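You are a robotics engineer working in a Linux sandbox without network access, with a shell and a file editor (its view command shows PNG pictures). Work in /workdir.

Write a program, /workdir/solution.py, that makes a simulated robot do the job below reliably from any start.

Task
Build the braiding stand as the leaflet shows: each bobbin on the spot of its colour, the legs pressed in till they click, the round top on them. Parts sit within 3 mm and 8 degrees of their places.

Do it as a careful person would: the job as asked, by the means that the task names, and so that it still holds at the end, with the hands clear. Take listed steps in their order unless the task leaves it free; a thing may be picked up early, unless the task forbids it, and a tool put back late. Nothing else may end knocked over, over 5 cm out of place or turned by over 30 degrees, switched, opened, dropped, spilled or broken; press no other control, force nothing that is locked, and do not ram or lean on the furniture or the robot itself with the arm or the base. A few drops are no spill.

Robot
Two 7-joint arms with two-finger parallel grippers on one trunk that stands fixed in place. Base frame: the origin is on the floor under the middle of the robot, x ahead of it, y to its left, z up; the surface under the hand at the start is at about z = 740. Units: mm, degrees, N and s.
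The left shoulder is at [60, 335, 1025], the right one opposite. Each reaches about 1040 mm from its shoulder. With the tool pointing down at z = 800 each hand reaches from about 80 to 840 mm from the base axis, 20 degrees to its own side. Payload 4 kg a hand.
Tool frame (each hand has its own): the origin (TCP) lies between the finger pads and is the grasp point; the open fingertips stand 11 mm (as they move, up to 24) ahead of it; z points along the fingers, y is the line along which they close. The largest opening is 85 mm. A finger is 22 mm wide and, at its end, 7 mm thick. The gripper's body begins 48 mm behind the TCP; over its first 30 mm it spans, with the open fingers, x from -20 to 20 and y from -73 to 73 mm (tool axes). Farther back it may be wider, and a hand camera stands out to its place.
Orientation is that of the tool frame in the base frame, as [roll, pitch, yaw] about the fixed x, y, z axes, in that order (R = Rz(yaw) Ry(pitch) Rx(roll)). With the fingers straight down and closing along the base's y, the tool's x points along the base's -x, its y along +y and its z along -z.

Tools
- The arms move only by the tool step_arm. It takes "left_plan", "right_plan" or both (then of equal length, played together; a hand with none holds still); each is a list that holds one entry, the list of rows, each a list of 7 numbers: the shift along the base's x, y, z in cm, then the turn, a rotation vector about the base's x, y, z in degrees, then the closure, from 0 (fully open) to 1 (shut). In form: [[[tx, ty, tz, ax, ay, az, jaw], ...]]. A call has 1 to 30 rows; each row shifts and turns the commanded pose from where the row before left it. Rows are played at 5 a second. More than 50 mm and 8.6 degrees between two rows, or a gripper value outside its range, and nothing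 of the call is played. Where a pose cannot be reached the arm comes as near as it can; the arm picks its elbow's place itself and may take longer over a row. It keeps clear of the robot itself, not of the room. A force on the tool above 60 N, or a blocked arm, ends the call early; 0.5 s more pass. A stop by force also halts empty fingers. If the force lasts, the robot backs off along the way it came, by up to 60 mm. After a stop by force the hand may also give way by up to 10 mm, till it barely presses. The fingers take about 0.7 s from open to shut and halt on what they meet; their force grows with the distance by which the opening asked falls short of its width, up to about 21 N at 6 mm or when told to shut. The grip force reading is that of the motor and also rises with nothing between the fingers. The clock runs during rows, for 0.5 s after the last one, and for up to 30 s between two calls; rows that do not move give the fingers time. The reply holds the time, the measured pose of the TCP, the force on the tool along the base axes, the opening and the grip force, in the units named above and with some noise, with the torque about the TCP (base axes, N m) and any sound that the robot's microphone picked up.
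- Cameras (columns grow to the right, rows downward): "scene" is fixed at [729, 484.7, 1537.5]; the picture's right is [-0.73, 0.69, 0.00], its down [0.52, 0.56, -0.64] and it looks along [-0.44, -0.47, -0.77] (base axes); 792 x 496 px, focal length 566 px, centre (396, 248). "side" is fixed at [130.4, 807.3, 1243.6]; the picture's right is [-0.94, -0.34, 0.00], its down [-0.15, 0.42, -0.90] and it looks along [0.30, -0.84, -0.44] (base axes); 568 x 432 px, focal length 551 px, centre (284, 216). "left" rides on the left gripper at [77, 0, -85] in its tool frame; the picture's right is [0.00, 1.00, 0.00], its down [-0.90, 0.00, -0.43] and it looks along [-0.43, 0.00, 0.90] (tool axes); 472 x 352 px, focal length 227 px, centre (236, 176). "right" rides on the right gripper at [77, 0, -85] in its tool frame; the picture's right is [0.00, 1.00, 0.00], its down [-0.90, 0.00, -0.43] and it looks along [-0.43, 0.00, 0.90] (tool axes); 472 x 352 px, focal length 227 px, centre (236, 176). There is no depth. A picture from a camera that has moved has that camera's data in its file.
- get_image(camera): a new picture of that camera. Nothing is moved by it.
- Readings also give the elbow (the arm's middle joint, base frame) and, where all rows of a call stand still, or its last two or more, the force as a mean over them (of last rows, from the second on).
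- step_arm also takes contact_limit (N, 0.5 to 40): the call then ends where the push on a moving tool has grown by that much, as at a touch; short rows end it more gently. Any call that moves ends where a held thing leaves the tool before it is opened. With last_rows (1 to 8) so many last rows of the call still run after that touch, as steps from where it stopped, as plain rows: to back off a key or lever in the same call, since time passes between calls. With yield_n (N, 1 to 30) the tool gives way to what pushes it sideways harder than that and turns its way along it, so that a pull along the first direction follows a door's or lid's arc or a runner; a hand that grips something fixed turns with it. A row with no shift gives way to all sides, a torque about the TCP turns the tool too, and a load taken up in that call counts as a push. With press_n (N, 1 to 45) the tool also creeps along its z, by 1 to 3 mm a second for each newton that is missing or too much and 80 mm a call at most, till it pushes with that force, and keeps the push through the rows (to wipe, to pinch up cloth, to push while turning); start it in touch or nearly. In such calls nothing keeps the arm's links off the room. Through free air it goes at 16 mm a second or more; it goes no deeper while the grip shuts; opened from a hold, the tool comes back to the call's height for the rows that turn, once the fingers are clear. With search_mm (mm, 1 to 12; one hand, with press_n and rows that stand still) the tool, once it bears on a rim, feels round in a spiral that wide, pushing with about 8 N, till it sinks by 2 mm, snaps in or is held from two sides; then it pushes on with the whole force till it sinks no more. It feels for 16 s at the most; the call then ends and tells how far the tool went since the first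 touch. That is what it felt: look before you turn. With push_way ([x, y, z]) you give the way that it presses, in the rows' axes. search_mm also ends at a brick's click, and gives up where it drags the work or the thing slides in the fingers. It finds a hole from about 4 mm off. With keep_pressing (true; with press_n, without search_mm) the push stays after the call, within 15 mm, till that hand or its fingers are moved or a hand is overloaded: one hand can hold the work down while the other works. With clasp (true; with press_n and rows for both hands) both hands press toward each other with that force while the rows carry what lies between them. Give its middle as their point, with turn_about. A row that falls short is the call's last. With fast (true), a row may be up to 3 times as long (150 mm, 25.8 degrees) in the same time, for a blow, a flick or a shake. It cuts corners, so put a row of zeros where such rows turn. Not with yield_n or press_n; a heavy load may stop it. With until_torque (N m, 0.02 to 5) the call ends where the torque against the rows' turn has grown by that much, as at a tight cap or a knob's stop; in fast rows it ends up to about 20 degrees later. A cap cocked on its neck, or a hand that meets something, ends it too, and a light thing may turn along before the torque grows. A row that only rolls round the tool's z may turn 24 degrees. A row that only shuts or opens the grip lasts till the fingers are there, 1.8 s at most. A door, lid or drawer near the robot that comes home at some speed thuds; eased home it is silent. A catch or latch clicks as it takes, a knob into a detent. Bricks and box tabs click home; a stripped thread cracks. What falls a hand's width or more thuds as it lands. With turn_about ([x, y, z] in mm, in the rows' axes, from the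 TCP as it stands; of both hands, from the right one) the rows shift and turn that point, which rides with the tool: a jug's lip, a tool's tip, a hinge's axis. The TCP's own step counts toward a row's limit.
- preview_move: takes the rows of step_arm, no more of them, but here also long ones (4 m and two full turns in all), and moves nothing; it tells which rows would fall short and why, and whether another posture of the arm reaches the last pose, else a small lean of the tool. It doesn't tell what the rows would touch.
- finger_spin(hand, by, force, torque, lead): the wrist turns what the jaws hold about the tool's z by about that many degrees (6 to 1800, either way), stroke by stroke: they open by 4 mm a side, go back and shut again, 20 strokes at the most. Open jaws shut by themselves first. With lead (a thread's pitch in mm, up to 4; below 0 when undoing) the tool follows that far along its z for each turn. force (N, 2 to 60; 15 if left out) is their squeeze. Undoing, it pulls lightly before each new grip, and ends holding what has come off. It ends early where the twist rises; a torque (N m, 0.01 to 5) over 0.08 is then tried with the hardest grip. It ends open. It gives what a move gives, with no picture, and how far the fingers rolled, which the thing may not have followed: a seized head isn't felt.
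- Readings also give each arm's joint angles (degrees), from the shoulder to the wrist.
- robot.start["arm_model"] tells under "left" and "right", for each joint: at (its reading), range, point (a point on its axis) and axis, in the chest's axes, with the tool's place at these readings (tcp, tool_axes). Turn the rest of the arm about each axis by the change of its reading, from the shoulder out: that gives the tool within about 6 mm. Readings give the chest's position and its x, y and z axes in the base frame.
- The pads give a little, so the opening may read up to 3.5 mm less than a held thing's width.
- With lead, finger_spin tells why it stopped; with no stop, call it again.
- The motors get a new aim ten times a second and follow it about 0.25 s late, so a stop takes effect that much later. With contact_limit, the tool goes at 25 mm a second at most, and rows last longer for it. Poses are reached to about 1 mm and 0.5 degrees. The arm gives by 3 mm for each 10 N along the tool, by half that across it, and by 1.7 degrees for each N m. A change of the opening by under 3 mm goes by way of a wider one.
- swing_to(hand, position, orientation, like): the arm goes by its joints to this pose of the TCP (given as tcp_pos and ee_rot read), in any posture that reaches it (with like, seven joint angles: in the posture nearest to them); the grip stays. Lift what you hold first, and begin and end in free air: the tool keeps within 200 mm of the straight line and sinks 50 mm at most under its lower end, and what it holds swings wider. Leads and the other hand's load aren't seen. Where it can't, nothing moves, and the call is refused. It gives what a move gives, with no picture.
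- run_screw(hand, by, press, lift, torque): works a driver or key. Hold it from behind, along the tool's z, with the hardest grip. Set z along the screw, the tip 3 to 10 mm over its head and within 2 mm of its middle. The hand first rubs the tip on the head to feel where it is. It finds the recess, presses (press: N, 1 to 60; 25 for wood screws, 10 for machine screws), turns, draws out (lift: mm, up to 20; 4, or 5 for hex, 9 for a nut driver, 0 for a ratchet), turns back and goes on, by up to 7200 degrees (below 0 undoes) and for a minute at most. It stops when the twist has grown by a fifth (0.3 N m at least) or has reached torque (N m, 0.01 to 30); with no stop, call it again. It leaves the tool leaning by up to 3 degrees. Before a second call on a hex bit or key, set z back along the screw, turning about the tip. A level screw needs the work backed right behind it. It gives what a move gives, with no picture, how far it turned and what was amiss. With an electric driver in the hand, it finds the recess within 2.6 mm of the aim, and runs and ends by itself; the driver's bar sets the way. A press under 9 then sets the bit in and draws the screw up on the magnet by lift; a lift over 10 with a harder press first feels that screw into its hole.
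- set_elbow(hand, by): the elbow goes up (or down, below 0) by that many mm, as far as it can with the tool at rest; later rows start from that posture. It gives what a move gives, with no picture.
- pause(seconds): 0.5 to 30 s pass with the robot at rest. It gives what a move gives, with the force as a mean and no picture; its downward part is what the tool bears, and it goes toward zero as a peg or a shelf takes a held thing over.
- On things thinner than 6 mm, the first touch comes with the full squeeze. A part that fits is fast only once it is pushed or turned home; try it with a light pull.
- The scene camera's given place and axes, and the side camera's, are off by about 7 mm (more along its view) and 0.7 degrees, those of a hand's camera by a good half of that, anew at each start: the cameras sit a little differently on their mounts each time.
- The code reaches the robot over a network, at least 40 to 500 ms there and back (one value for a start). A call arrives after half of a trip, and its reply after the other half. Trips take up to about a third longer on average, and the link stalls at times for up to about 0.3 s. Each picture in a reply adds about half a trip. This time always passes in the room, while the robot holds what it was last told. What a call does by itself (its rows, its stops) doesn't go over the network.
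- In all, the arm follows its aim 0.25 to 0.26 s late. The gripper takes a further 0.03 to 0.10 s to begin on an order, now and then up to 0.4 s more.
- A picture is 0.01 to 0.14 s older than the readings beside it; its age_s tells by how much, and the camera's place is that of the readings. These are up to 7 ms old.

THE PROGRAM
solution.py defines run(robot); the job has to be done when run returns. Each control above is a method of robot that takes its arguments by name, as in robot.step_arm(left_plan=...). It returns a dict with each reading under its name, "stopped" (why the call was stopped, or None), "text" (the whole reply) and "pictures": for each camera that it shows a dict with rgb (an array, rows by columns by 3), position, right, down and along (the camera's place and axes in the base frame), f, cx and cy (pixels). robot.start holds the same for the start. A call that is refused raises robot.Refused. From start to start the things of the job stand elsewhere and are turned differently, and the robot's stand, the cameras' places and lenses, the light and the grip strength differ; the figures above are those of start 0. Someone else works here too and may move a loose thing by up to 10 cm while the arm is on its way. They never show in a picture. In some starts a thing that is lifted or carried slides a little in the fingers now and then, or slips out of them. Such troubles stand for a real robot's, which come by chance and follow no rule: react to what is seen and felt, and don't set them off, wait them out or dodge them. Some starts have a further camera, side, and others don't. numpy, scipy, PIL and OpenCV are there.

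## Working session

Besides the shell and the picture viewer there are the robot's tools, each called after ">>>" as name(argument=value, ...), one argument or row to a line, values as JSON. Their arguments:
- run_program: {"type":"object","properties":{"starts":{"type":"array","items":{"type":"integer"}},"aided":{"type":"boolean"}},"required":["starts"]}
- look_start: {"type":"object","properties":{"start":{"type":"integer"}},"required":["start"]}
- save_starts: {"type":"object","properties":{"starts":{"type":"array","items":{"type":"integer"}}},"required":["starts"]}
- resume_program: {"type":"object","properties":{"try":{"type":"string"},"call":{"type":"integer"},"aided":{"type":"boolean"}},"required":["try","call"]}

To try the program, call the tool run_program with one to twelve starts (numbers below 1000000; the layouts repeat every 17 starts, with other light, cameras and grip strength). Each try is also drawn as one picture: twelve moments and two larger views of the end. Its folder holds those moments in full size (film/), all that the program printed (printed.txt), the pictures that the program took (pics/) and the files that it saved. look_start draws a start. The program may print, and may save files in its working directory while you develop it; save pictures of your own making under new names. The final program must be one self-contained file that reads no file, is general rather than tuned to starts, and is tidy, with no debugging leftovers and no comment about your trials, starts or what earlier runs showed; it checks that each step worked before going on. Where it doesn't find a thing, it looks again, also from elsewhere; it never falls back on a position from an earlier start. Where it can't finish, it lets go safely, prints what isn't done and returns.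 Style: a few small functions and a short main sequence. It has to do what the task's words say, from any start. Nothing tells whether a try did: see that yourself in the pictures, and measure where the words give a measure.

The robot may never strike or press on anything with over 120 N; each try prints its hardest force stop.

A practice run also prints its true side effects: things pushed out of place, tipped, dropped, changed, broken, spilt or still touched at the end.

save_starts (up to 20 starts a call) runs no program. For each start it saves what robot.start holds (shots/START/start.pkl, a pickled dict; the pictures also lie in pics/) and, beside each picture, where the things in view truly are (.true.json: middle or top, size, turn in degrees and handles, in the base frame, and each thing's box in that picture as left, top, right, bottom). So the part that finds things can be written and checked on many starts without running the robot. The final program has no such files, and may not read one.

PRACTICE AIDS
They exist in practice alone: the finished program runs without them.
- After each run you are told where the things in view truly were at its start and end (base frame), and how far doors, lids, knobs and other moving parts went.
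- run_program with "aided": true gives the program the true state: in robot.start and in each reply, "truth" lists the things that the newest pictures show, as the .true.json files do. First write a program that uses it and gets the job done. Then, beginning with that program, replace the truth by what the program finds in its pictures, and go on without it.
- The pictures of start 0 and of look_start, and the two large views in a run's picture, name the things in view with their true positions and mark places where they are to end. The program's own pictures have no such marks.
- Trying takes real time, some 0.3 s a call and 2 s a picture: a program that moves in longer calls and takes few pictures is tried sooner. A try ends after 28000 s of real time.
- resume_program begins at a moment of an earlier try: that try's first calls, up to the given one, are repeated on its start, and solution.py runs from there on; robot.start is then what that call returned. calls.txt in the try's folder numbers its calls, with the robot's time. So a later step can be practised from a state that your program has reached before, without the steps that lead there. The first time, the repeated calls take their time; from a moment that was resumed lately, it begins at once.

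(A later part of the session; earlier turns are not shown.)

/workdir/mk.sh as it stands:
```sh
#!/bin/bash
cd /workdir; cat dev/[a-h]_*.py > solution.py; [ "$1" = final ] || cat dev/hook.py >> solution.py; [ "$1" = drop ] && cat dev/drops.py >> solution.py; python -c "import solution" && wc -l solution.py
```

```bash
cd /workdir; cat dev/g_job.py; cat dev/hook.py dev/drops.py
```

```text
# ---------------------------------------------------------------- looking about

def call_on(arm, arms):
    """Parks the other arm, so that this one has the table to itself."""
    for each in arms:
        if each is not arm or arm.twisted():
            each.park()


def view_from(arm, target, distance, lean, roll):
    """A picture of the target, with the tool leaning forward and inward as given, clear of all things."""
    way = (lean[0], -arm.side * lean[1], -1)
    T = arm.aimed(target, distance, way, roll * np.sign(arm.roll))
    arm.travel(raised(T, max(0, arm.scene.relief().overlap(T[None], arm.body(), 20)[0] + 20)))
    return arm.look()


def view_beside(arm, T):
    """A picture from a little to the side of this pose; with one from the pose, it tells distances."""
    aside = np.array([T @ pose((0, y, 0)) for y in (-70, 70)])
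    lifts = np.maximum(arm.scene.relief(least=50).overlap(aside, arm.body(), 14) + 20, 0)
    best = np.argmin(lifts + posture(arm.side, aside)[0] / 4)
    arm.travel(raised(aside[best], lifts[best]))
    return arm.look()


def sweep(arm, arms):
    """Pictures of this arm's half of the table."""
    call_on(arm, arms)
    return [view_from(arm, np.array([x, y * arm.side, TABLE_Z]), 420, (x / 3000, 0), 110)
            for x, y in ((330, 380), (620, 380), (620, 90), (330, 90))]


def circle_round(place, arms, arm=None, distance=350):
    """Pictures of one place from several sides; unless an arm is named, by the nearer one."""
    arm = arm or max(arms, key=lambda arm: arm.side * place[1])
    call_on(arm, arms)
    return [view_from(arm, np.array([*place[:2], TABLE_Z + MAT_TOP]), distance, lean, roll)
            for lean, roll in (((0.1, 0.45), 130), ((0.4, 0), 75), ((0, 0.1), 15), ((0.25, -0.15), 130))]


def tune(arm, views, guess):
    """Calibrates the arm's camera on pictures of the base, if they agree, and tells whether they do."""
    scene, before = arm.scene, arm.lens.mount
    scene.prepare(views, scene.base)
    T = calibrate(arm.lens, views, [search(BASE, [view], [guess], (18, 18, 0), 6, FLAT)[0] for view in views])
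    if min(likeness(BASE, T, [view])[0] for view in views) < SURE:
        arm.lens.mount = before
        return False
    arm.lens.cast = colour_cast(views, T)
    scene.move(scene.base, T)
    return True


def set_up(arm, arms):
    """Finds the base and calibrates the arm's camera on it from high up; gives the pictures taken."""
    scene = arm.scene
    for _ in range(3):
        views = sweep(arm, arms)
        T, score = max((scene.find(scene.base, [view]) for view in views), key=lambda pair: pair[1])
        if score > SEEN:
            views += circle_round(T[:3, 3], arms, arm)
            if tune(arm, views[-4:], T):
                return views
    raise Trouble(f"the {arm.name} camera doesn't find the base")


def locate(thing, arms, views=()):
    """Finds a thing in these pictures or near where it last was, else anywhere on the table."""
    scene, views = arms[0].scene, list(views) or circle_round(thing.middle, arms)
    for next_arm in [*arms, None]:
        T, score = scene.find(thing, views)
        if GLIMPSED < score < SURE:
            views += circle_round(apply(T, thing.shape.middle), arms)
            T, score = scene.find(thing, views)
        if score > (SURE if next_arm or thing is scene.base else SEEN):
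            return scene.move(thing, T)
        if next_arm:
            views += sweep(next_arm, arms)
    raise Trouble(f"the {thing.name} is nowhere to be seen")


def survey(scene, arms):
    """Finds all things; then it is safe to calibrate the cameras from close by as well."""
    taken = {arm: set_up(arm, arms) for arm in arms}
    for thing in scene.things:
        if thing.lost:
            locate(thing, arms, sum(taken.values(), []))
    for arm in arms[::-1]:
        tune(arm, taken[arm][-4:] + circle_round(scene.base.middle, arms, arm, 170), scene.base.pose)


def inspect(scene, arms):
    """Looks the stand over; a part that has left its place counts as not done."""
    views = circle_round(scene.base.middle, arms)
    if not scene.confirm(scene.base, views):
        locate(scene.base, arms, views)
    for part in [scene.weight, *scene.bobbins, scene.top]:
        part.done = scene.confirm(part, views)


# ---------------------------------------------------------------- choosing a grasp

def turns(T, step):
    return np.array([spun(T, degrees) for degrees in range(0, 360, step or 15)])


def effort(arm, poses, relief, body):
    """What each pose costs in strain, tilt and closeness to things; infinite where it won't do."""
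    tilt = np.degrees(np.arccos(-poses[:, 2, 2].clip(-1, 1)))
    cost = np.maximum(strain(arm.side, poses), strain(arm.side, raised(poses, 70))) + (tilt / 40) ** 2
    cost += abs(posture(arm.side, poses)[2] - arm.roll) / 400
    cost[(tilt > 60) | (abs(poses[:, 2, 1]) > 0.15)] = np.inf
    for margin, price in ((2, np.inf), (4, 4), (8, 2), (16, 1)):
        open_ = np.isfinite(cost)
        cost[open_] += np.where(relief.overlap(poses[open_], body, margin) > -1.5, price, 0)
    return cost


def easiest(arm, poses, costs, via=None, tries=3):
    """The cheapest of the poses that the arm can really reach, or None."""
    return next((poses[k] for k in np.argsort(costs)[:tries]
                 if np.isfinite(costs[k]) and arm.can_reach(poses[k], via)), None)


def hand_about(grasp):
    """Points of a hand that opens and shuts for this grasp."""
    return np.vstack([hand_points(grasp.opening), hand_points(grasp.width)])


def choose_grasp(part, goal, arms):
    """An arm, a grasp and the pose for it, with which the part can be brought to the goal; else None."""
    scene, plans = arms[0].scene, []
    relief, places = scene.relief(part), [turns(T, 0) for T in (scene.settled(part), goal)]
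    for arm, grasp in product(arms, part.kind.grasps):
        ends, body = [place @ grasp.pose for place in places], hand_about(grasp)
        costs = [effort(arm, poses, relief, body) for poses in ends]
        plans.append((grasp.cost + costs[0].min() + costs[1].min(), arm, grasp, ends, costs))
    tried = set()
    for cost, arm, grasp, ends, costs in sorted(plans, key=lambda plan: plan[0]):
        attitude = arm, grasp.pose[:3, :3].tobytes(), grasp.pose[1, 3] > 1
        if np.isfinite(cost) and attitude not in tried and len(tried) < 8:
            tried.add(attitude)
            call_on(arm, arms)
            start = easiest(arm, ends[0], costs[0])
            if start is not None and easiest(arm, ends[1], costs[1], via=start) is not None:
                return arm, grasp, start


def free_spots(part, arms):
    """Poses on the mat in which the part has room and is easy to take: standing, and lying for each arm."""
    scene, shape, found = arms[0].scene, part.shape, []
    relief, centres = scene.relief(part), grid(range(-120, 121, 20), range(-320, 321, 20), [MAT_TOP])
    for lean, takers in {TOP: [], LEG: [(55, arms[:1]), (55, arms[1:])]}.get(shape, [(0, arms), (45, arms[:1]), (45, arms[1:])]):
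        ways = [spun(pointing(way), 180) for way in (circle(1, 8) if lean else [UP])]
        spots = np.vstack([pose(centres - apply(T, shape.middle) * (1, 1, 0) - apply(T, shape.hull)[:, 2].min() * UP) @ T
                           for T in ways])
        ends = spots[:, :2, 3], spots[:, :2, 3] + 2 * shape.middle[2] * spots[:, :2, 2]
        spots = scene.board.pose @ spots[(np.abs(ends) < BOARD_HALF - 30).all((0, 2))]
        spots = spots[relief.overlap(spots, shape.hull, 16) < 3]
        grasp = grasps(part.kind.grasps[0].width, [part.kind.held], [lean])[-1]
        costs = np.min([effort(arm, spots @ grasp.pose, relief, hand_about(grasp)) for arm in takers], 0)
        costs += sum(relief.overlap(spots, shape.hull, margin) > 3 for margin in (30, 50, 80)) / 2
        distances = norm(spots[:, :3, 3] - part.pose[:3, 3], axis=1)
        costs += np.where(distances > 30, distances / 400, np.inf)
        if np.isfinite(costs).any():
            found.append((lean + costs.min(), spots[costs.argmin()]))
    return [spot for _, spot in sorted(found, key=lambda pair: pair[0])]


# ---------------------------------------------------------------- handling a part

def aim(arm, part, planned):
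    """Measures the part anew from two close places, and gives the pose for the grasp, set right by that."""
    scene = arm.scene
    grip = inv(scene.settled(part)) @ planned
    views = [view_beside(arm, raised(planned, 70))]
    arm.travel(raised(planned, 55))
    if not scene.confirm(part, [*views, arm.look()]):
        raise Trouble(f"the {part.name} isn't where it was")
    T = scene.settled(part) @ grip
    if norm(difference(planned, T)[1]) > 12 or scene.relief(part).overlap(T[None], hand_about(arm.grasp), 0) > 1:
        raise Trouble(f"the {part.name} needs another grasp")
    return T


def pick(part, arm, grasp, planned):
    arm.grasp = grasp
    arm.set_opening(grasp.opening)
    T = aim(arm, part, planned)
    arm.go(raised(T, 40))
    if arm.go(T, contact_limit=4):
        arm.go(raised(arm.pose, 1))
    part.lost = True
    if norm(difference(arm.pose, T)[0]) > 6:
        raise Trouble(f"the hand doesn't get to the {part.name}")
    arm.set_opening(0)
    if abs(arm.read("gripper_width") - grasp.width) > 5.5:
        raise Trouble(f"the fingers didn't close on the {part.name}")
    arm.origin = part.pose if part.shape is TOP else arm.scene.settled(part)
    arm.load, arm.grip = part, inv(arm.pose) @ arm.origin
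    arm.scene.move(part, arm.origin)
    if part.shape is not LEG:
        check_grip(arm, first=True)
    arm.go(raised(arm.pose, 30))


def check_grip(arm, first=False):
    """Measures how the part sits in the fingers; gives the picture.

    One picture tells little of distance. So at first the part's height is taken as known,
    and later it is taken to slide downward rather than to the side.
    """
    part, view, tool = arm.load, arm.look(), arm.pose
    arm.scene.prepare([view], part)
    axes = np.transpose([np.cross(tool[:3, 1], UP), tool[:3, 1], UP])
    spread = (1.5, 1.5, 0.3, 0.5, 0.5, 3) if first else (0.5, 0.7, 3, 0.5, 0.3, 2)
    guesses = part.variants() if part.shape is TOP else [part.pose]
    near = search(part.shape, [view], guesses, (2, 2, 0) if first else (0, 0, 8), 2, spread, axes)
    sight = unit(part.middle - view.eye)
    nudged = search(part.shape, [view], [part.pose], (4, 2, 0), 2, (1.5, 1.5, 0.3, 0.5, 0.5, 0.5),
                    np.transpose([np.cross(tool[:3, 1], sight), tool[:3, 1], sight]))
    swung = [raised(tool @ pose(turn=(0, turn, 0)) @ arm.grip, -18) for turn in range(-24, 25, 2)]
    aside = 0 if part.shape is LEG else 8
    far = search(part.shape, [view], swung, (aside, 0, 24), 2, (0.3 + aside / 3, 2, 3, 1, 2, 1), axes)
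    T, score = steady(steady(near, nudged, 0.12), far, 0.17)
    if score > SEEN:
        part.pose, arm.grip = T, inv(tool) @ T
    return view


def over(arm, goal, height):
    """The tool's pose, with the least turn, that holds the part this high over the goal."""
    step = arm.load.shape.symmetry or 0.01
    return raised(spun(goal, step * round(heading(inv(goal) @ arm.load.pose) / step)), height) @ inv(arm.grip)


def roomy_pose(arm, goal):
    """The tool's pose that holds the part at the goal, turned so that the hand has room there."""
    part = arm.load
    poses = turns(goal, part.shape.symmetry) @ inv(arm.grip)
    end = easiest(arm, poses, effort(arm, raised(poses, 3), arm.scene.relief(part), hand_about(arm.grasp)), tries=10)
    if end is None:
        raise Trouble(f"there is no room for the hand that sets the {part.name} down")
    return end


def check_base(arm):
    """Measures the held part and the base in one picture."""
    if not arm.scene.confirm(arm.scene.base, [check_grip(arm)]):
        raise Trouble("the base isn't where it was")


def line_up(arm):
    """Brings the held part just over its place, steering by the pictures, or till it touches."""
    part, scene = arm.load, arm.scene
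    end = roomy_pose(arm, scene.place_of(part))
    clear_of_base = pose((0, 4.5 * arm.grip[1, 3] * (part is scene.top), 0))
    arm.travel(raised(end @ clear_of_base, part.kind.entry + 40))
    check_base(arm)
    arm.travel(over(arm, scene.place_of(part), part.kind.entry + 28))
    for share in (1, 0.8, 0.6, 0.6):
        shift, turn = difference(arm.pose, over(arm, scene.place_of(part), part.kind.entry + 7))
        if arm.go(moved(arm.pose, share * shift, share * turn), contact_limit=4):
            break
        (check_grip if part is scene.top else check_base)(arm)
        off = inv(scene.place_of(part)) @ part.pose
        if norm(off[:2, 3]) < 0.9 and angle(off[:3, 2], UP) < 2:
            break


def lower(arm, goal):
    """Lowers the held part till it bears, feeling for the way in if it stops early; tells whether it is in."""
    part = arm.load

    def is_in():
        return part.clicked or part.pose[2, 3] - goal[2, 3] < part.kind.entry / 2

    if not part.clicked:
        arm.go(raised(arm.pose, goal[2, 3] - part.pose[2, 3] - 12), contact_limit=9)
    if not is_in():
        arm.press(8, search_mm=4)
    return is_in()


def insert(arm):
    """Puts the held part into its seat, and tells whether it went home.

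    A leg is pressed till it clicks; where no click is heard, a light pull tells whether it is fast.
    """
    part = arm.load
    line_up(arm)
    is_in = lower(arm, arm.scene.place_of(part))
    if part.shape is not LEG:
        return is_in
    if is_in and not part.clicked:
        arm.press(18)
    if not part.clicked:
        part.clicked = arm.go(raised(arm.pose, 12), contact_limit=4.5)
    return part.clicked


def let_go(arm):
    """Opens the fingers a little, and takes the hand up and away."""
    arm.load = None
    arm.set_opening(arm.grasp.opening)
    arm.go(raised(arm.pose, 65))


def set_down(arm, goal):
    arm.travel(raised(roomy_pose(arm, goal), 30))
    lower(arm, goal)
    let_go(arm)


def empty_hand(arm, arms):
    """After trouble, what the hand holds goes back or onto the mat, or else straight down till it bears."""
    if arm.load and not arm.load.clicked:
        arm.load.lost = True
        for goal in sorted([arm.origin, *free_spots(arm.load, arms)], key=lambda T: not upright(T)):
            with suppress(Trouble):
                if arm.load:
                    set_down(arm, goal)
    if arm.opening == 0:
        arm.load = None
        if arm.read("gripper_width") > 8:
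            arm.go(raised(arm.pose, TABLE_Z - arm.pose[2, 3]), contact_limit=4)
        let_go(arm)


# ---------------------------------------------------------------- the job

def rearrange(part, scene, arms):
    """Brings a part that is in an awkward place to where it is easier to take."""
    for spot in free_spots(part, arms):
        plan = (upright(spot) or not upright(part.pose)) and choose_grasp(part, spot, arms)
        if plan:
            pick(part, *plan)
            return set_down(plan[0], spot)
    part.lost = True
    raise Trouble(f"no hand can bring the {part.name} to its place")


def fit_in(part, scene, arms):
    """One go at taking a part and putting it in its seat."""
    plan = choose_grasp(part, scene.place_of(part), arms)
    if not plan:
        rearrange(part, scene, arms)
        raise Trouble(f"the {part.name} had to be moved first")
    arm = plan[0]
    pick(part, *plan)
    if not any(insert(arm) for _ in range(3)):
        raise Trouble(f"the {part.name} doesn't go into its place")
    let_go(arm)
    if part.shape is not LEG:
        views = [arm.look(), view_beside(arm, arm.pose)]
        if not (scene.confirm(part, views) and scene.in_place(part)):
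            scene.base.lost = part.lost = True
            raise Trouble(f"the {part.name} isn't seen in its place")


def install(part, scene, arms):
    for _ in range(10):
        try:
            for thing in (scene.base, part):
                if thing.lost and not thing.clicked:
                    locate(thing, arms)
            if not (part.clicked if part.shape is LEG else scene.in_place(part)):
                fit_in(part, scene, arms)
            part.done, part.lost, part.pose = True, False, scene.place_of(part)
            return
        except Trouble as trouble:
            print(f"Trying again: {trouble}.")
            for arm in arms:
                empty_hand(arm, arms)
    raise Trouble(f"the {part.name} can't be put in its place")


def share_out_holes(scene):
    """The leg nearest to the base goes to the farthest hole, so that none is carried over another."""
    way = np.mean([leg.middle for leg in scene.legs], 0) - scene.base.middle
    scene.legs.sort(key=lambda leg: leg.middle @ way)
    seats = sorted((pose((*hole, 6)) for hole in HOLES), key=lambda seat: (scene.base.pose @ seat)[:3, 3] @ way)
    for leg, seat in zip(scene.legs, seats):
        leg.seat = seat


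def run(robot):
    scene = Scene()
    arms = [Arm(robot, name, scene) for name in ("right", "left")]
    try:
        survey(scene, arms)
        share_out_holes(scene)
        for _ in range(3):
            for part in scene.to_do():
                install(part, scene, arms)
            inspect(scene, arms)
            if not scene.to_do():
                break
    except Trouble as trouble:
        print(f"Giving up: {trouble}.")
    with suppress(Trouble):
        call_on(None, arms)
    left = ", ".join(part.name for part in scene.to_do())
    print(f"Not in place: {left}." if left else "The braiding stand is built.")


# ---- development hook: records every call, traces the steps
import pickle as _pickle, traceback as _tb, time as _time
np.set_printoptions(suppress=True, linewidth=200, precision=1)
_S = {'truth': {}, 'n': 0, 't': 0, 'pics': 0}
_trace = []
_print = print
def _say(*a): _trace.append(' '.join(map(str, (f"[{_S['n']} {_S['t']:.0f}s p{_S['pics']}]", *a))))
def print(*a): _say('PRINT', *a); _print(*a)
class _Spy:
    def __init__(s, robot):
        s._r, s.start, s.Refused = robot, robot.start, robot.Refused
        s.log = [('start', {}, robot.start)]
    def __getattr__(s, name):
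        def call(**kw):
            try: out = getattr(s._r, name)(**kw)
            except s.Refused as e:
                _say('REFUSED', name, e); raise
            s.log.append((name, kw, out)); _S['n'] += 1; _S['t'] = out.get('time_s', _S['t'])
            if name == 'swing_to': _say('SWING', kw['hand'], [o[2].get(kw['hand'] + '_joint angles') for o in s.log if kw['hand'] + '_joint angles' in o[2]][-2:], out['text'][:60].replace(chr(10), ' '))
            if name == 'get_image': _S['pics'] += 1; _S['truth'] = out.get('truth', [])
            else:
                odd = [l for l in out['text'].split('\n') if any(w in l for w in ("heard", "stopped", "short", "out of reach", "felt", "search", "sank"))]
                if odd: _say('   >', ' | '.join(l.split('; the commanded')[0].replace('the force on the tool changed by as much as was asked', 'touch')[:170] for l in odd), {k: v for k, v in kw.items() if 'plan' not in k}, [out.get(k[:-4] + 'wrist_force') for k in kw if 'plan' in k])
            return out
        return call
def _err(thing):
    if thing.pose is None: return ''
    key = thing.name.split()[0]
    c = apply(thing.pose, thing.shape.middle)
    tt = [t for t in _S['truth'] if key in t['name']]
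    tilt = angle(thing.pose[:3, 2], UP)
    if not tt: return f"at {c} tilt {tilt:.1f}"
    t = min(tt, key=lambda t: norm(c - t['centre']))
    return f"at {c} tilt {tilt:.1f}/{t['tilt']} err {c - t['centre']}"
def _inhand(arm):
    c = apply(arm.load.pose, arm.load.shape.middle)
    tt = [t for t in _S['truth'] if arm.load.name.split()[0] in t['name']]
    return f"TRUE {apply(inv(arm.pose), min(tt, key=lambda t: norm(c - t['centre']))['centre'])}" if tt else ''
def _wrap(owner, name, tell):
    f = owner[name] if isinstance(owner, dict) else getattr(owner, name)
    def g(*a, **k):
        t = _time.process_time()
        r = f(*a, **k)
        m = tell(r, *a, **k)
        if m: _say(name, m, f"({_time.process_time() - t:.0f}s)" if _time.process_time() - t > 3 else '')
        return r
    owner.__setitem__(name, g) if isinstance(owner, dict) else setattr(owner, name, g)
_G = globals()
def _at(th, T): return _err(replace(th, pose=T))
_wrap(_G, 'steady', lambda r, a, b, *m: _S.update(pair=(_S['pair'] + ' ' if m == (0.17,) else '') + f"{a[1]:.2f}/{b[1]:.2f}{'!' if r is b else ''}"))
_wrap(Scene, 'refine', lambda r, *a: _S.update(score=r[1]))
_wrap(Scene, 'find', lambda r, s, th, v: (len(v) > 1) and f"{th.name} {r[1]:.2f} {_at(th, r[0])}")
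_wrap(Scene, 'confirm', lambda r, s, th, v: f"{th.name} {r} {_S['score']:.2f} ({_S.get('pair')}) {_err(th)}")
_wrap(_G, 'tune', lambda r, arm, *a: f'{arm.name} {r}')
_wrap(_G, 'calibrate', lambda r, lens, v, b: f"{np.r_[difference(pose(), lens.mount)]} {[round(float(likeness(BASE, r, [x])[0]), 2) for x in v]} {_at(Thing('base', BASE), r)}")
_wrap(_G, 'check_grip', lambda r, arm, **k: f"{_S['pair']} w {arm.read('gripper_width')} grip {apply(arm.grip, arm.load.shape.middle)} {_inhand(arm)} axis {np.degrees(arm.grip[:2, 2])} {_err(arm.load)} off {apply(inv(arm.scene.place_of(arm.load)), arm.load.pose[:3, 3])}")
_wrap(_G, 'choose_grasp', lambda r, part, *a, **k: f"===== {part.name} " + (f"{r[0].name} w{r[1].width}/{r[1].opening} in part {r[1].pose[:3, 3]} {r[1].pose[:3, 2] * 10} at {r[2][:3, 3]} z {r[2][:3, 2] * 10} posture {np.array(posture(r[0].side, r[2]))}" if r else 'NONE'))
_wrap(_G, 'insert', lambda r, arm: f"{r} short {arm.load.pose[2, 3] - arm.scene.place_of(arm.load)[2, 3]:.1f}" if arm.load else str(r))
_cases = []
_cg = check_grip
def check_grip(arm, **k):
    prior = arm.grip
    v = _cg(arm, **k)
    _cases.append(dict(n=_S['n'], first=bool(k), name=arm.load.name, side=arm.name, mount=arm.lens.mount, cast=arm.lens.cast, tool=arm.pose, width=arm.read('gripper_width'), prior=prior, grip=arm.grip, base=arm.scene.base.pose, blocks=arm.scene.blocks(arm.load, arm.scene.board, arm.scene.base)))
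    return v
_run = run
def run(robot):
    spy = _Spy(robot)
    try:
        _run(spy)
    except Exception:
        print(_tb.format_exc())
    finally:
        open('trace.txt', 'w').write('\n'.join(_trace) + '\n')
        _pickle.dump(spy.log, open('log.pkl', 'wb')); _pickle.dump(_cases, open('cases.pkl', 'wb'))

# ---- development test: lets some parts fall on their way, to practise the recovery
_play = Arm.play
_D = {}
def _dropping_play(self, path, **options):
    if 'rng' not in _D:
        _D['rng'] = rng = np.random.default_rng(int(abs(sum(self.robot.start['left_tcp_pos']) * 1000 + self.robot.start['pictures']['left']['rgb'].sum())))
        sc = self.scene
        _D['due'] = [*rng.choice([sc.weight, *sc.bobbins], 2, replace=False), *rng.choice(sc.legs, 2, replace=False), sc.top]
    part = self.load
    if part in _D['due'] and not options and len(path) > 2 and norm(path[-1][:2, 3] - path[0][:2, 3]) > 60:
        _D['due'].remove(part)
        k = max(2, int(round(_D['rng'].uniform(0.15, 1.0) * len(path))))
        _play(self, path[:k])
        _say('DROP', part.name, 'from', part.middle, 'base', self.scene.base.middle)
        self.opening = self.grasp.width + 5
        self.reading = self.call('step_arm', **self.plan([self.pose] * 3))
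        self.opening = 0
        self.reading = self.call('step_arm', **self.plan([self.pose] * 4))
        self.check_load()
        return _play(self, [self.pose, *path[k:]])
    return _play(self, path, **options)
Arm.play = _dropping_play
```

```bash
cd /workdir; ./mk.sh; ls runs | tail -20; cat tmp/ed.py; cat dev/off.py | head -60
```

```text
1335 solution.py
014_start11
014_start13
014_start15
014_start16
014_start2
014_start5
015_start18
015_start20
015_start23
015_start24
015_start25
015_start26
015_start31
015_start33
016_start34
016_start38
016_start41
016_start44
016_start47
016_start49
def sub(f,a,b,n=1):
    f='/workdir/dev/'+f
    s=open(f).read(); assert s.count(a)>=1,(f,a); assert n==0 or s.count(a)==n,(f,a,s.count(a)); open(f,'w').write(s.replace(a,b))
def cut(f,a,b,new):
    f='/workdir/dev/'+f
    s=open(f).read(); i=s.index(a); j=s.index(b,i) if b else len(s); open(f,'w').write(s[:i]+new+s[j:])
import pickle,glob,sys,time
src=''.join(open(f).read() for f in sorted(glob.glob('/workdir/dev/[a-h]_*.py')))
exec(compile(src,'sol','exec'))
np.set_printoptions(suppress=True,linewidth=200,precision=2)
sys.path.insert(0,'/workdir/dev')
from mont import montage
def load(d):
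    L=pickle.load(open(d+'/log.pkl','rb'))
    T={}
    for n,kw,o in L:
        for t in o.get('truth',[]):
            k=t['name']
            if k=='stand leg': k=k+str(t['centre'][:2])
            T.setdefault(k,t)
    P={h:[o['pictures'][h] for n,kw,o in L if n=='get_image' and kw['camera']==h] for h in('left','right')}
    return L,T,P
def draw(view,items,crop=None,s=3,raw=None):
    im=np.clip(view.image[...,::-1],0,255).astype(np.uint8)
    if raw is not None: im=raw['rgb'][...,::-1].copy()
    o=np.zeros(2)
    if crop:
        sh,T=items[0]; c=view.project(apply(T,sh.middle)); o=c.round()-crop
        im=cv2.warpAffine(im,np.array([[1,0,-o[0]],[0,1,-o[1]]],float),(2*crop,2*crop))
    im=cv2.resize(im,None,fx=s,fy=s,interpolation=cv2.INTER_CUBIC)
    for sh,T in items:
        p,_=sh.outline(apply(inv(T),view.eye))
        for u in (view.project(apply(T,p))-o+.5)*s-.5:
            if abs(u).max()<5000: cv2.circle(im,tuple(int(round(v)) for v in u),1 if s>3 else 0,(255,0,255),-1)
    return im
```

>>> run_program(
  starts=[52,53,56,57,59,63,65,67],
  aided=true,
)

```text
start 52: the program ran to its end; ended at 729 s after 395 calls; force stops 0; side effects: none; picture: runs/017_start52/film.png
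truly, at the start (base frame, mm): round braiding top middle [555.0, -290.0, 773.0], turned -90.0 degrees; red silk bobbin middle [378.0, -454.0, 758.0], turned -177.0 degrees; blue silk bobbin middle [664.0, 221.0, 759.0], turned 169.0 degrees; yellow silk bobbin middle [371.0, 167.0, 771.0], turned -79.0 degrees; green silk bobbin middle [424.0, -291.0, 771.0], turned -127.0 degrees; brass counterweight middle [508.0, 95.0, 776.0], turned 18.0 degrees; stand leg middle [510.0, 215.0, 860.0], turned -90.0 degrees; stand leg middle [510.0, 155.0, 860.0], turned -90.0 degrees; stand leg middle [580.0, 215.0, 860.0], turned -90.0 degrees; stand leg middle [580.0, 155.0, 860.0], turned -90.0 degrees; braiding stand base middle [510.0, -45.0, 773.0], turned -90.0 degrees; braiding stand board middle [490.0, -45.0, 756.0], turned -90.0 degrees
truly, at the end (base frame, mm): round braiding top middle [510.0, -44.0, 961.0], turned -90.0 degrees; red silk bobbin middle [440.0, -45.0, 791.0], turned 93.0 degrees; blue silk bobbin middle [509.0, -115.0, 791.0], turned 123.0 degrees; yellow silk bobbin middle [581.0, -45.0, 791.0], turned -109.0 degrees; green silk bobbin middle [509.0, 25.0, 791.0], turned -84.0 degrees; brass counterweight middle [510.0, -45.0, 788.0], turned 3.0 degrees; stand leg middle [468.0, -3.0, 860.0], turned -120.0 degrees; stand leg middle [468.0, -87.0, 860.0], turned -120.0 degrees; stand leg middle [552.0, -3.0, 860.0], turned -110.0 degrees; stand leg middle [552.0, -87.0, 860.0], turned -124.0 degrees
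The braiding stand is built.

start 53: the program ran to its end; ended at 824 s after 513 calls; force stops 0; side effects: none; picture: runs/017_start53/film.png
truly, at the start (base frame, mm): round braiding top middle [605.0, -290.0, 773.0], turned -90.0 degrees; red silk bobbin middle [390.0, -187.0, 771.0], turned 6.0 degrees; blue silk bobbin middle [408.0, 309.0, 771.0], turned 180.0 degrees; yellow silk bobbin middle [526.0, 298.0, 771.0], turned 64.0 degrees; green silk bobbin middle [452.0, -289.0, 771.0], turned 165.0 degrees; brass counterweight middle [351.0, -22.0, 754.0], turned -90.0 degrees; stand leg middle [560.0, 215.0, 860.0], turned -90.0 degrees; stand leg middle [560.0, 155.0, 860.0], turned -90.0 degrees; stand leg middle [630.0, 215.0, 860.0], turned -90.0 degrees; stand leg middle [630.0, 155.0, 860.0], turned -90.0 degrees; braiding stand base middle [560.0, -45.0, 773.0], turned -90.0 degrees; braiding stand board middle [540.0, -45.0, 756.0], turned -90.0 degrees
truly, at the end (base frame, mm): round braiding top middle [560.0, -45.0, 961.0], turned -90.0 degrees; red silk bobbin middle [491.0, -46.0, 791.0], turned 27.0 degrees; blue silk bobbin middle [560.0, -114.0, 791.0], turned -3.0 degrees; yellow silk bobbin middle [630.0, -45.0, 791.0], turned 17.0 degrees; green silk bobbin middle [560.0, 26.0, 791.0], turned 167.0 degrees; brass counterweight middle [559.0, -45.0, 788.0], turned 144.0 degrees; stand leg middle [518.0, -3.0, 860.0], turned -123.0 degrees; stand leg middle [518.0, -87.0, 860.0], turned -96.0 degrees; stand leg middle [602.0, -3.0, 860.0], turned -105.0 degrees; stand leg middle [602.0, -87.0, 860.0], turned -60.0 degrees
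Trying again: the counterweight had to be moved first.
Trying again: the green bobbin isn't where it was.
Trying again: the blue bobbin slipped out of the fingers.
The braiding stand is built.

start 56: the program ran to its end; ended at 1839 s after 729 calls; force stops 0; side effects: none; picture: runs/017_start56/film.png
truly, at the start (base frame, mm): round braiding top middle [505.0, -290.0, 773.0], turned -90.0 degrees; red silk bobbin middle [313.0, -426.0, 759.0], turned 75.0 degrees; blue silk bobbin middle [617.0, 254.0, 763.0], turned 123.0 degrees; yellow silk bobbin middle [341.0, 179.0, 771.0], turned -105.0 degrees; green silk bobbin middle [380.0, -267.0, 771.0], turned -152.0 degrees; brass counterweight middle [313.0, -66.0, 776.0], turned -36.0 degrees; stand leg middle [460.0, 215.0, 860.0], turned -90.0 degrees; stand leg middle [460.0, 155.0, 860.0], turned -90.0 degrees; stand leg middle [530.0, 215.0, 860.0], turned -90.0 degrees; stand leg middle [530.0, 155.0, 860.0], turned -90.0 degrees; braiding stand base middle [460.0, -45.0, 773.0], turned -90.0 degrees; braiding stand board middle [440.0, -45.0, 756.0], turned -90.0 degrees; braiding stand leaflet middle [773.0, -29.0, 873.0], turned -79.0 degrees
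truly, at the end (base frame, mm): round braiding top middle [505.0, -290.0, 773.0], turned -90.0 degrees; red silk bobbin middle [390.0, -45.0, 791.0], turned 165.0 degrees; blue silk bobbin middle [387.0, 721.0, 758.0], turned -72.0 degrees; yellow silk bobbin middle [531.0, -45.0, 791.0], turned -143.0 degrees; green silk bobbin middle [461.0, 25.0, 791.0], turned -122.0 degrees; brass counterweight middle [460.0, -46.0, 788.0], turned -6.0 degrees; stand leg middle [460.0, 215.0, 860.0], turned -90.0 degrees; stand leg middle [460.0, 155.0, 860.0], turned -90.0 degrees; stand leg middle [530.0, 215.0, 860.0], turned -90.0 degrees; stand leg middle [530.0, 155.0, 860.0], turned -90.0 degrees
Trying again: the yellow bobbin slipped out of the fingers.
Trying again: the blue bobbin needs another grasp.
Trying again: the blue bobbin slipped out of the fingers.
Trying again: the blue bobbin is nowhere to be seen.
Trying again: the blue bobbin is nowhere to be seen.
Trying again: the blue bobbin is nowhere to be seen.
Trying again: the blue bobbin is nowhere to be seen.
Trying again: the blue bobbin is nowhere to be seen.
Trying again: the blue bobbin is nowhere to be seen.
Trying again: the blue bobbin is nowhere to be seen.
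Trying again: the blue bobbin is nowhere to be seen.
Giving up: the blue bobbin can't be put in its place.
Not in place: blue bobbin, leg 3, leg 1, leg 2, leg 4, round top.

start 57: the program ran to its end; ended at 822 s after 481 calls; force stops 0; side effects: none; picture: runs/017_start57/film.png
truly, at the start (base frame, mm): round braiding top middle [555.0, -190.0, 773.0], turned -90.0 degrees; red silk bobbin middle [443.0, -238.0, 771.0], turned -19.0 degrees; blue silk bobbin middle [493.0, 402.0, 771.0], turned 22.0 degrees; yellow silk bobbin middle [427.0, 312.0, 771.0], turned -13.0 degrees; green silk bobbin middle [435.0, -323.0, 759.0], turned -9.0 degrees; brass counterweight middle [387.0, -171.0, 776.0], turned -38.0 degrees; stand leg middle [510.0, 315.0, 860.0], turned -90.0 degrees; stand leg middle [510.0, 255.0, 860.0], turned -90.0 degrees; stand leg middle [580.0, 315.0, 860.0], turned -90.0 degrees; stand leg middle [580.0, 255.0, 860.0], turned -90.0 degrees; braiding stand base middle [510.0, 55.0, 773.0], turned -90.0 degrees; braiding stand board middle [490.0, 55.0, 756.0], turned -90.0 degrees
truly, at the end (base frame, mm): round braiding top middle [510.0, 56.0, 961.0], turned 0.0 degrees; red silk bobbin middle [440.0, 55.0, 791.0], turned 26.0 degrees; blue silk bobbin middle [511.0, -14.0, 791.0], turned -33.0 degrees; yellow silk bobbin middle [581.0, 56.0, 791.0], turned 113.0 degrees; green silk bobbin middle [510.0, 126.0, 791.0], turned 51.0 degrees; brass counterweight middle [510.0, 55.0, 788.0], turned -7.0 degrees; stand leg middle [468.0, 97.0, 860.0], turned -120.0 degrees; stand leg middle [468.0, 13.0, 860.0], turned -105.0 degrees; stand leg middle [552.0, 98.0, 860.0], turned -105.0 degrees; stand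 leg middle [552.0, 14.0, 860.0], turned -105.0 degrees
Trying again: the yellow bobbin slipped out of the fingers.
Trying again: the yellow bobbin slipped out of the fingers.
Trying again: the blue bobbin isn't where it was.
The braiding stand is built.

start 59: the program ran to its end; ended at 784 s after 427 calls; force stops 0; side effects: none; picture: runs/017_start59/film.png
truly, at the start (base frame, mm): round braiding top middle [505.0, -290.0, 773.0], turned -90.0 degrees; red silk bobbin middle [291.0, -108.0, 771.0], turned 162.0 degrees; blue silk bobbin middle [641.0, 280.0, 758.0], turned 88.0 degrees; yellow silk bobbin middle [298.0, 123.0, 771.0], turned -43.0 degrees; green silk bobbin middle [293.0, 56.0, 771.0], turned -6.0 degrees; brass counterweight middle [363.0, 155.0, 776.0], turned -73.0 degrees; stand leg middle [460.0, 215.0, 860.0], turned -90.0 degrees; stand leg middle [460.0, 155.0, 860.0], turned -90.0 degrees; stand leg middle [530.0, 215.0, 860.0], turned -90.0 degrees; stand leg middle [530.0, 155.0, 860.0], turned -90.0 degrees; braiding stand base middle [460.0, -45.0, 773.0], turned -90.0 degrees; braiding stand board middle [440.0, -45.0, 756.0], turned -90.0 degrees; braiding stand leaflet middle [740.0, 3.0, 873.0], turned -91.0 degrees
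truly, at the end (base frame, mm): round braiding top middle [461.0, -45.0, 961.0], turned 0.0 degrees; red silk bobbin middle [391.0, -45.0, 791.0], turned -153.0 degrees; blue silk bobbin middle [460.0, -115.0, 791.0], turned -133.0 degrees; yellow silk bobbin middle [530.0, -46.0, 791.0], turned -88.0 degrees; green silk bobbin middle [461.0, 26.0, 791.0], turned -37.0 degrees; brass counterweight middle [461.0, -45.0, 788.0], turned -103.0 degrees; stand leg middle [418.0, -3.0, 860.0], turned -120.0 degrees; stand leg middle [418.0, -87.0, 860.0], turned -105.0 degrees; stand leg middle [502.0, -3.0, 860.0], turned -105.0 degrees; stand leg middle [502.0, -87.0, 860.0], turned -105.0 degrees
Trying again: the blue bobbin had to be moved first.
The braiding stand is built.

start 63: the program ran to its end; ended at 622 s after 412 calls; force stops 0; side effects: none; picture: runs/017_start63/film.png
truly, at the start (base frame, mm): round braiding top middle [655.0, -240.0, 773.0], turned -90.0 degrees; red silk bobbin middle [440.0, -129.0, 771.0], turned 88.0 degrees; blue silk bobbin middle [462.0, 220.0, 771.0], turned -159.0 degrees; yellow silk bobbin middle [469.0, 134.0, 771.0], turned 90.0 degrees; green silk bobbin middle [459.0, -299.0, 771.0], turned 173.0 degrees; brass counterweight middle [545.0, -231.0, 776.0], turned 98.0 degrees; stand leg middle [610.0, 265.0, 860.0], turned -90.0 degrees; stand leg middle [610.0, 205.0, 860.0], turned -90.0 degrees; stand leg middle [680.0, 265.0, 860.0], turned -90.0 degrees; stand leg middle [680.0, 205.0, 860.0], turned -90.0 degrees; braiding stand base middle [610.0, 5.0, 773.0], turned -90.0 degrees; braiding stand board middle [590.0, 5.0, 756.0], turned -90.0 degrees
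truly, at the end (base frame, mm): round braiding top middle [611.0, 6.0, 961.0], turned -90.0 degrees; red silk bobbin middle [541.0, 6.0, 791.0], turned 104.0 degrees; blue silk bobbin middle [611.0, -64.0, 791.0], turned 170.0 degrees; yellow silk bobbin middle [681.0, 5.0, 791.0], turned 75.0 degrees; green silk bobbin middle [610.0, 76.0, 791.0], turned -143.0 degrees; brass counterweight middle [610.0, 6.0, 788.0], turned 141.0 degrees; stand leg middle [568.0, 47.0, 860.0], turned -90.0 degrees; stand leg middle [568.0, -37.0, 860.0], turned -105.0 degrees; stand leg middle [652.0, 47.0, 860.0], turned -135.0 degrees; stand leg middle [652.0, -37.0, 860.0], turned -165.0 degrees
The braiding stand is built.

start 65: the program ran to its end; ended at 581 s after 394 calls; force stops 0; side effects: none; picture: runs/017_start65/film.png
truly, at the start (base frame, mm): round braiding top middle [505.0, -190.0, 773.0], turned -90.0 degrees; red silk bobbin middle [326.0, -328.0, 759.0], turned 110.0 degrees; blue silk bobbin middle [580.0, 387.0, 771.0], turned -92.0 degrees; yellow silk bobbin middle [319.0, -37.0, 771.0], turned 134.0 degrees; green silk bobbin middle [429.0, -342.0, 758.0], turned -177.0 degrees; brass counterweight middle [288.0, -217.0, 776.0], turned 29.0 degrees; stand leg middle [460.0, 315.0, 860.0], turned -90.0 degrees; stand leg middle [460.0, 255.0, 860.0], turned -90.0 degrees; stand leg middle [530.0, 315.0, 860.0], turned -90.0 degrees; stand leg middle [530.0, 255.0, 860.0], turned -90.0 degrees; braiding stand base middle [460.0, 55.0, 773.0], turned -90.0 degrees; braiding stand board middle [440.0, 55.0, 756.0], turned -90.0 degrees; braiding stand leaflet middle [760.0, 1.0, 873.0], turned -79.0 degrees
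truly, at the end (base frame, mm): round braiding top middle [461.0, 55.0, 961.0], turned -90.0 degrees; red silk bobbin middle [391.0, 54.0, 791.0], turned 63.0 degrees; blue silk bobbin middle [460.0, -15.0, 791.0], turned -152.0 degrees; yellow silk bobbin middle [530.0, 56.0, 791.0], turned 179.0 degrees; green silk bobbin middle [461.0, 125.0, 791.0], turned -25.0 degrees; brass counterweight middle [460.0, 55.0, 788.0], turned 74.0 degrees; stand leg middle [418.0, 97.0, 860.0], turned -132.0 degrees; stand leg middle [418.0, 13.0, 860.0], turned -120.0 degrees; stand leg middle [502.0, 97.0, 860.0], turned -120.0 degrees; stand leg middle [502.0, 13.0, 860.0], turned -121.0 degrees
The braiding stand is built.

start 67: the program ran to its end; ended at 605 s after 403 calls; force stops 0; side effects: none; picture: runs/017_start67/film.png
truly, at the start (base frame, mm): round braiding top middle [455.0, -290.0, 773.0], turned -90.0 degrees; red silk bobbin middle [253.0, -316.0, 771.0], turned 16.0 degrees; blue silk bobbin middle [296.0, 279.0, 771.0], turned 113.0 degrees; yellow silk bobbin middle [464.0, 305.0, 771.0], turned -117.0 degrees; green silk bobbin middle [280.0, -437.0, 758.0], turned -4.0 degrees; brass counterweight middle [265.0, 89.0, 776.0], turned 40.0 degrees; stand leg middle [410.0, 215.0, 860.0], turned -90.0 degrees; stand leg middle [410.0, 155.0, 860.0], turned -90.0 degrees; stand leg middle [480.0, 215.0, 860.0], turned -90.0 degrees; stand leg middle [480.0, 155.0, 860.0], turned -90.0 degrees; braiding stand leaflet middle [695.0, -102.0, 873.0], turned -83.0 degrees; braiding stand base middle [410.0, -45.0, 773.0], turned -90.0 degrees; braiding stand board middle [390.0, -45.0, 756.0], turned -90.0 degrees
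truly, at the end (base frame, mm): round braiding top middle [410.0, -45.0, 961.0], turned -89.0 degrees; red silk bobbin middle [340.0, -45.0, 791.0], turned 45.0 degrees; blue silk bobbin middle [410.0, -114.0, 791.0], turned 68.0 degrees; yellow silk bobbin middle [480.0, -44.0, 791.0], turned -166.0 degrees; green silk bobbin middle [410.0, 25.0, 791.0], turned -121.0 degrees; brass counterweight middle [410.0, -44.0, 788.0], turned 10.0 degrees; stand leg middle [368.0, -3.0, 860.0], turned -120.0 degrees; stand leg middle [368.0, -87.0, 860.0], turned -120.0 degrees; stand leg middle [452.0, -3.0, 860.0], turned -120.0 degrees; stand leg middle [452.0, -87.0, 860.0], turned -116.0 degrees
The braiding stand is built.
```

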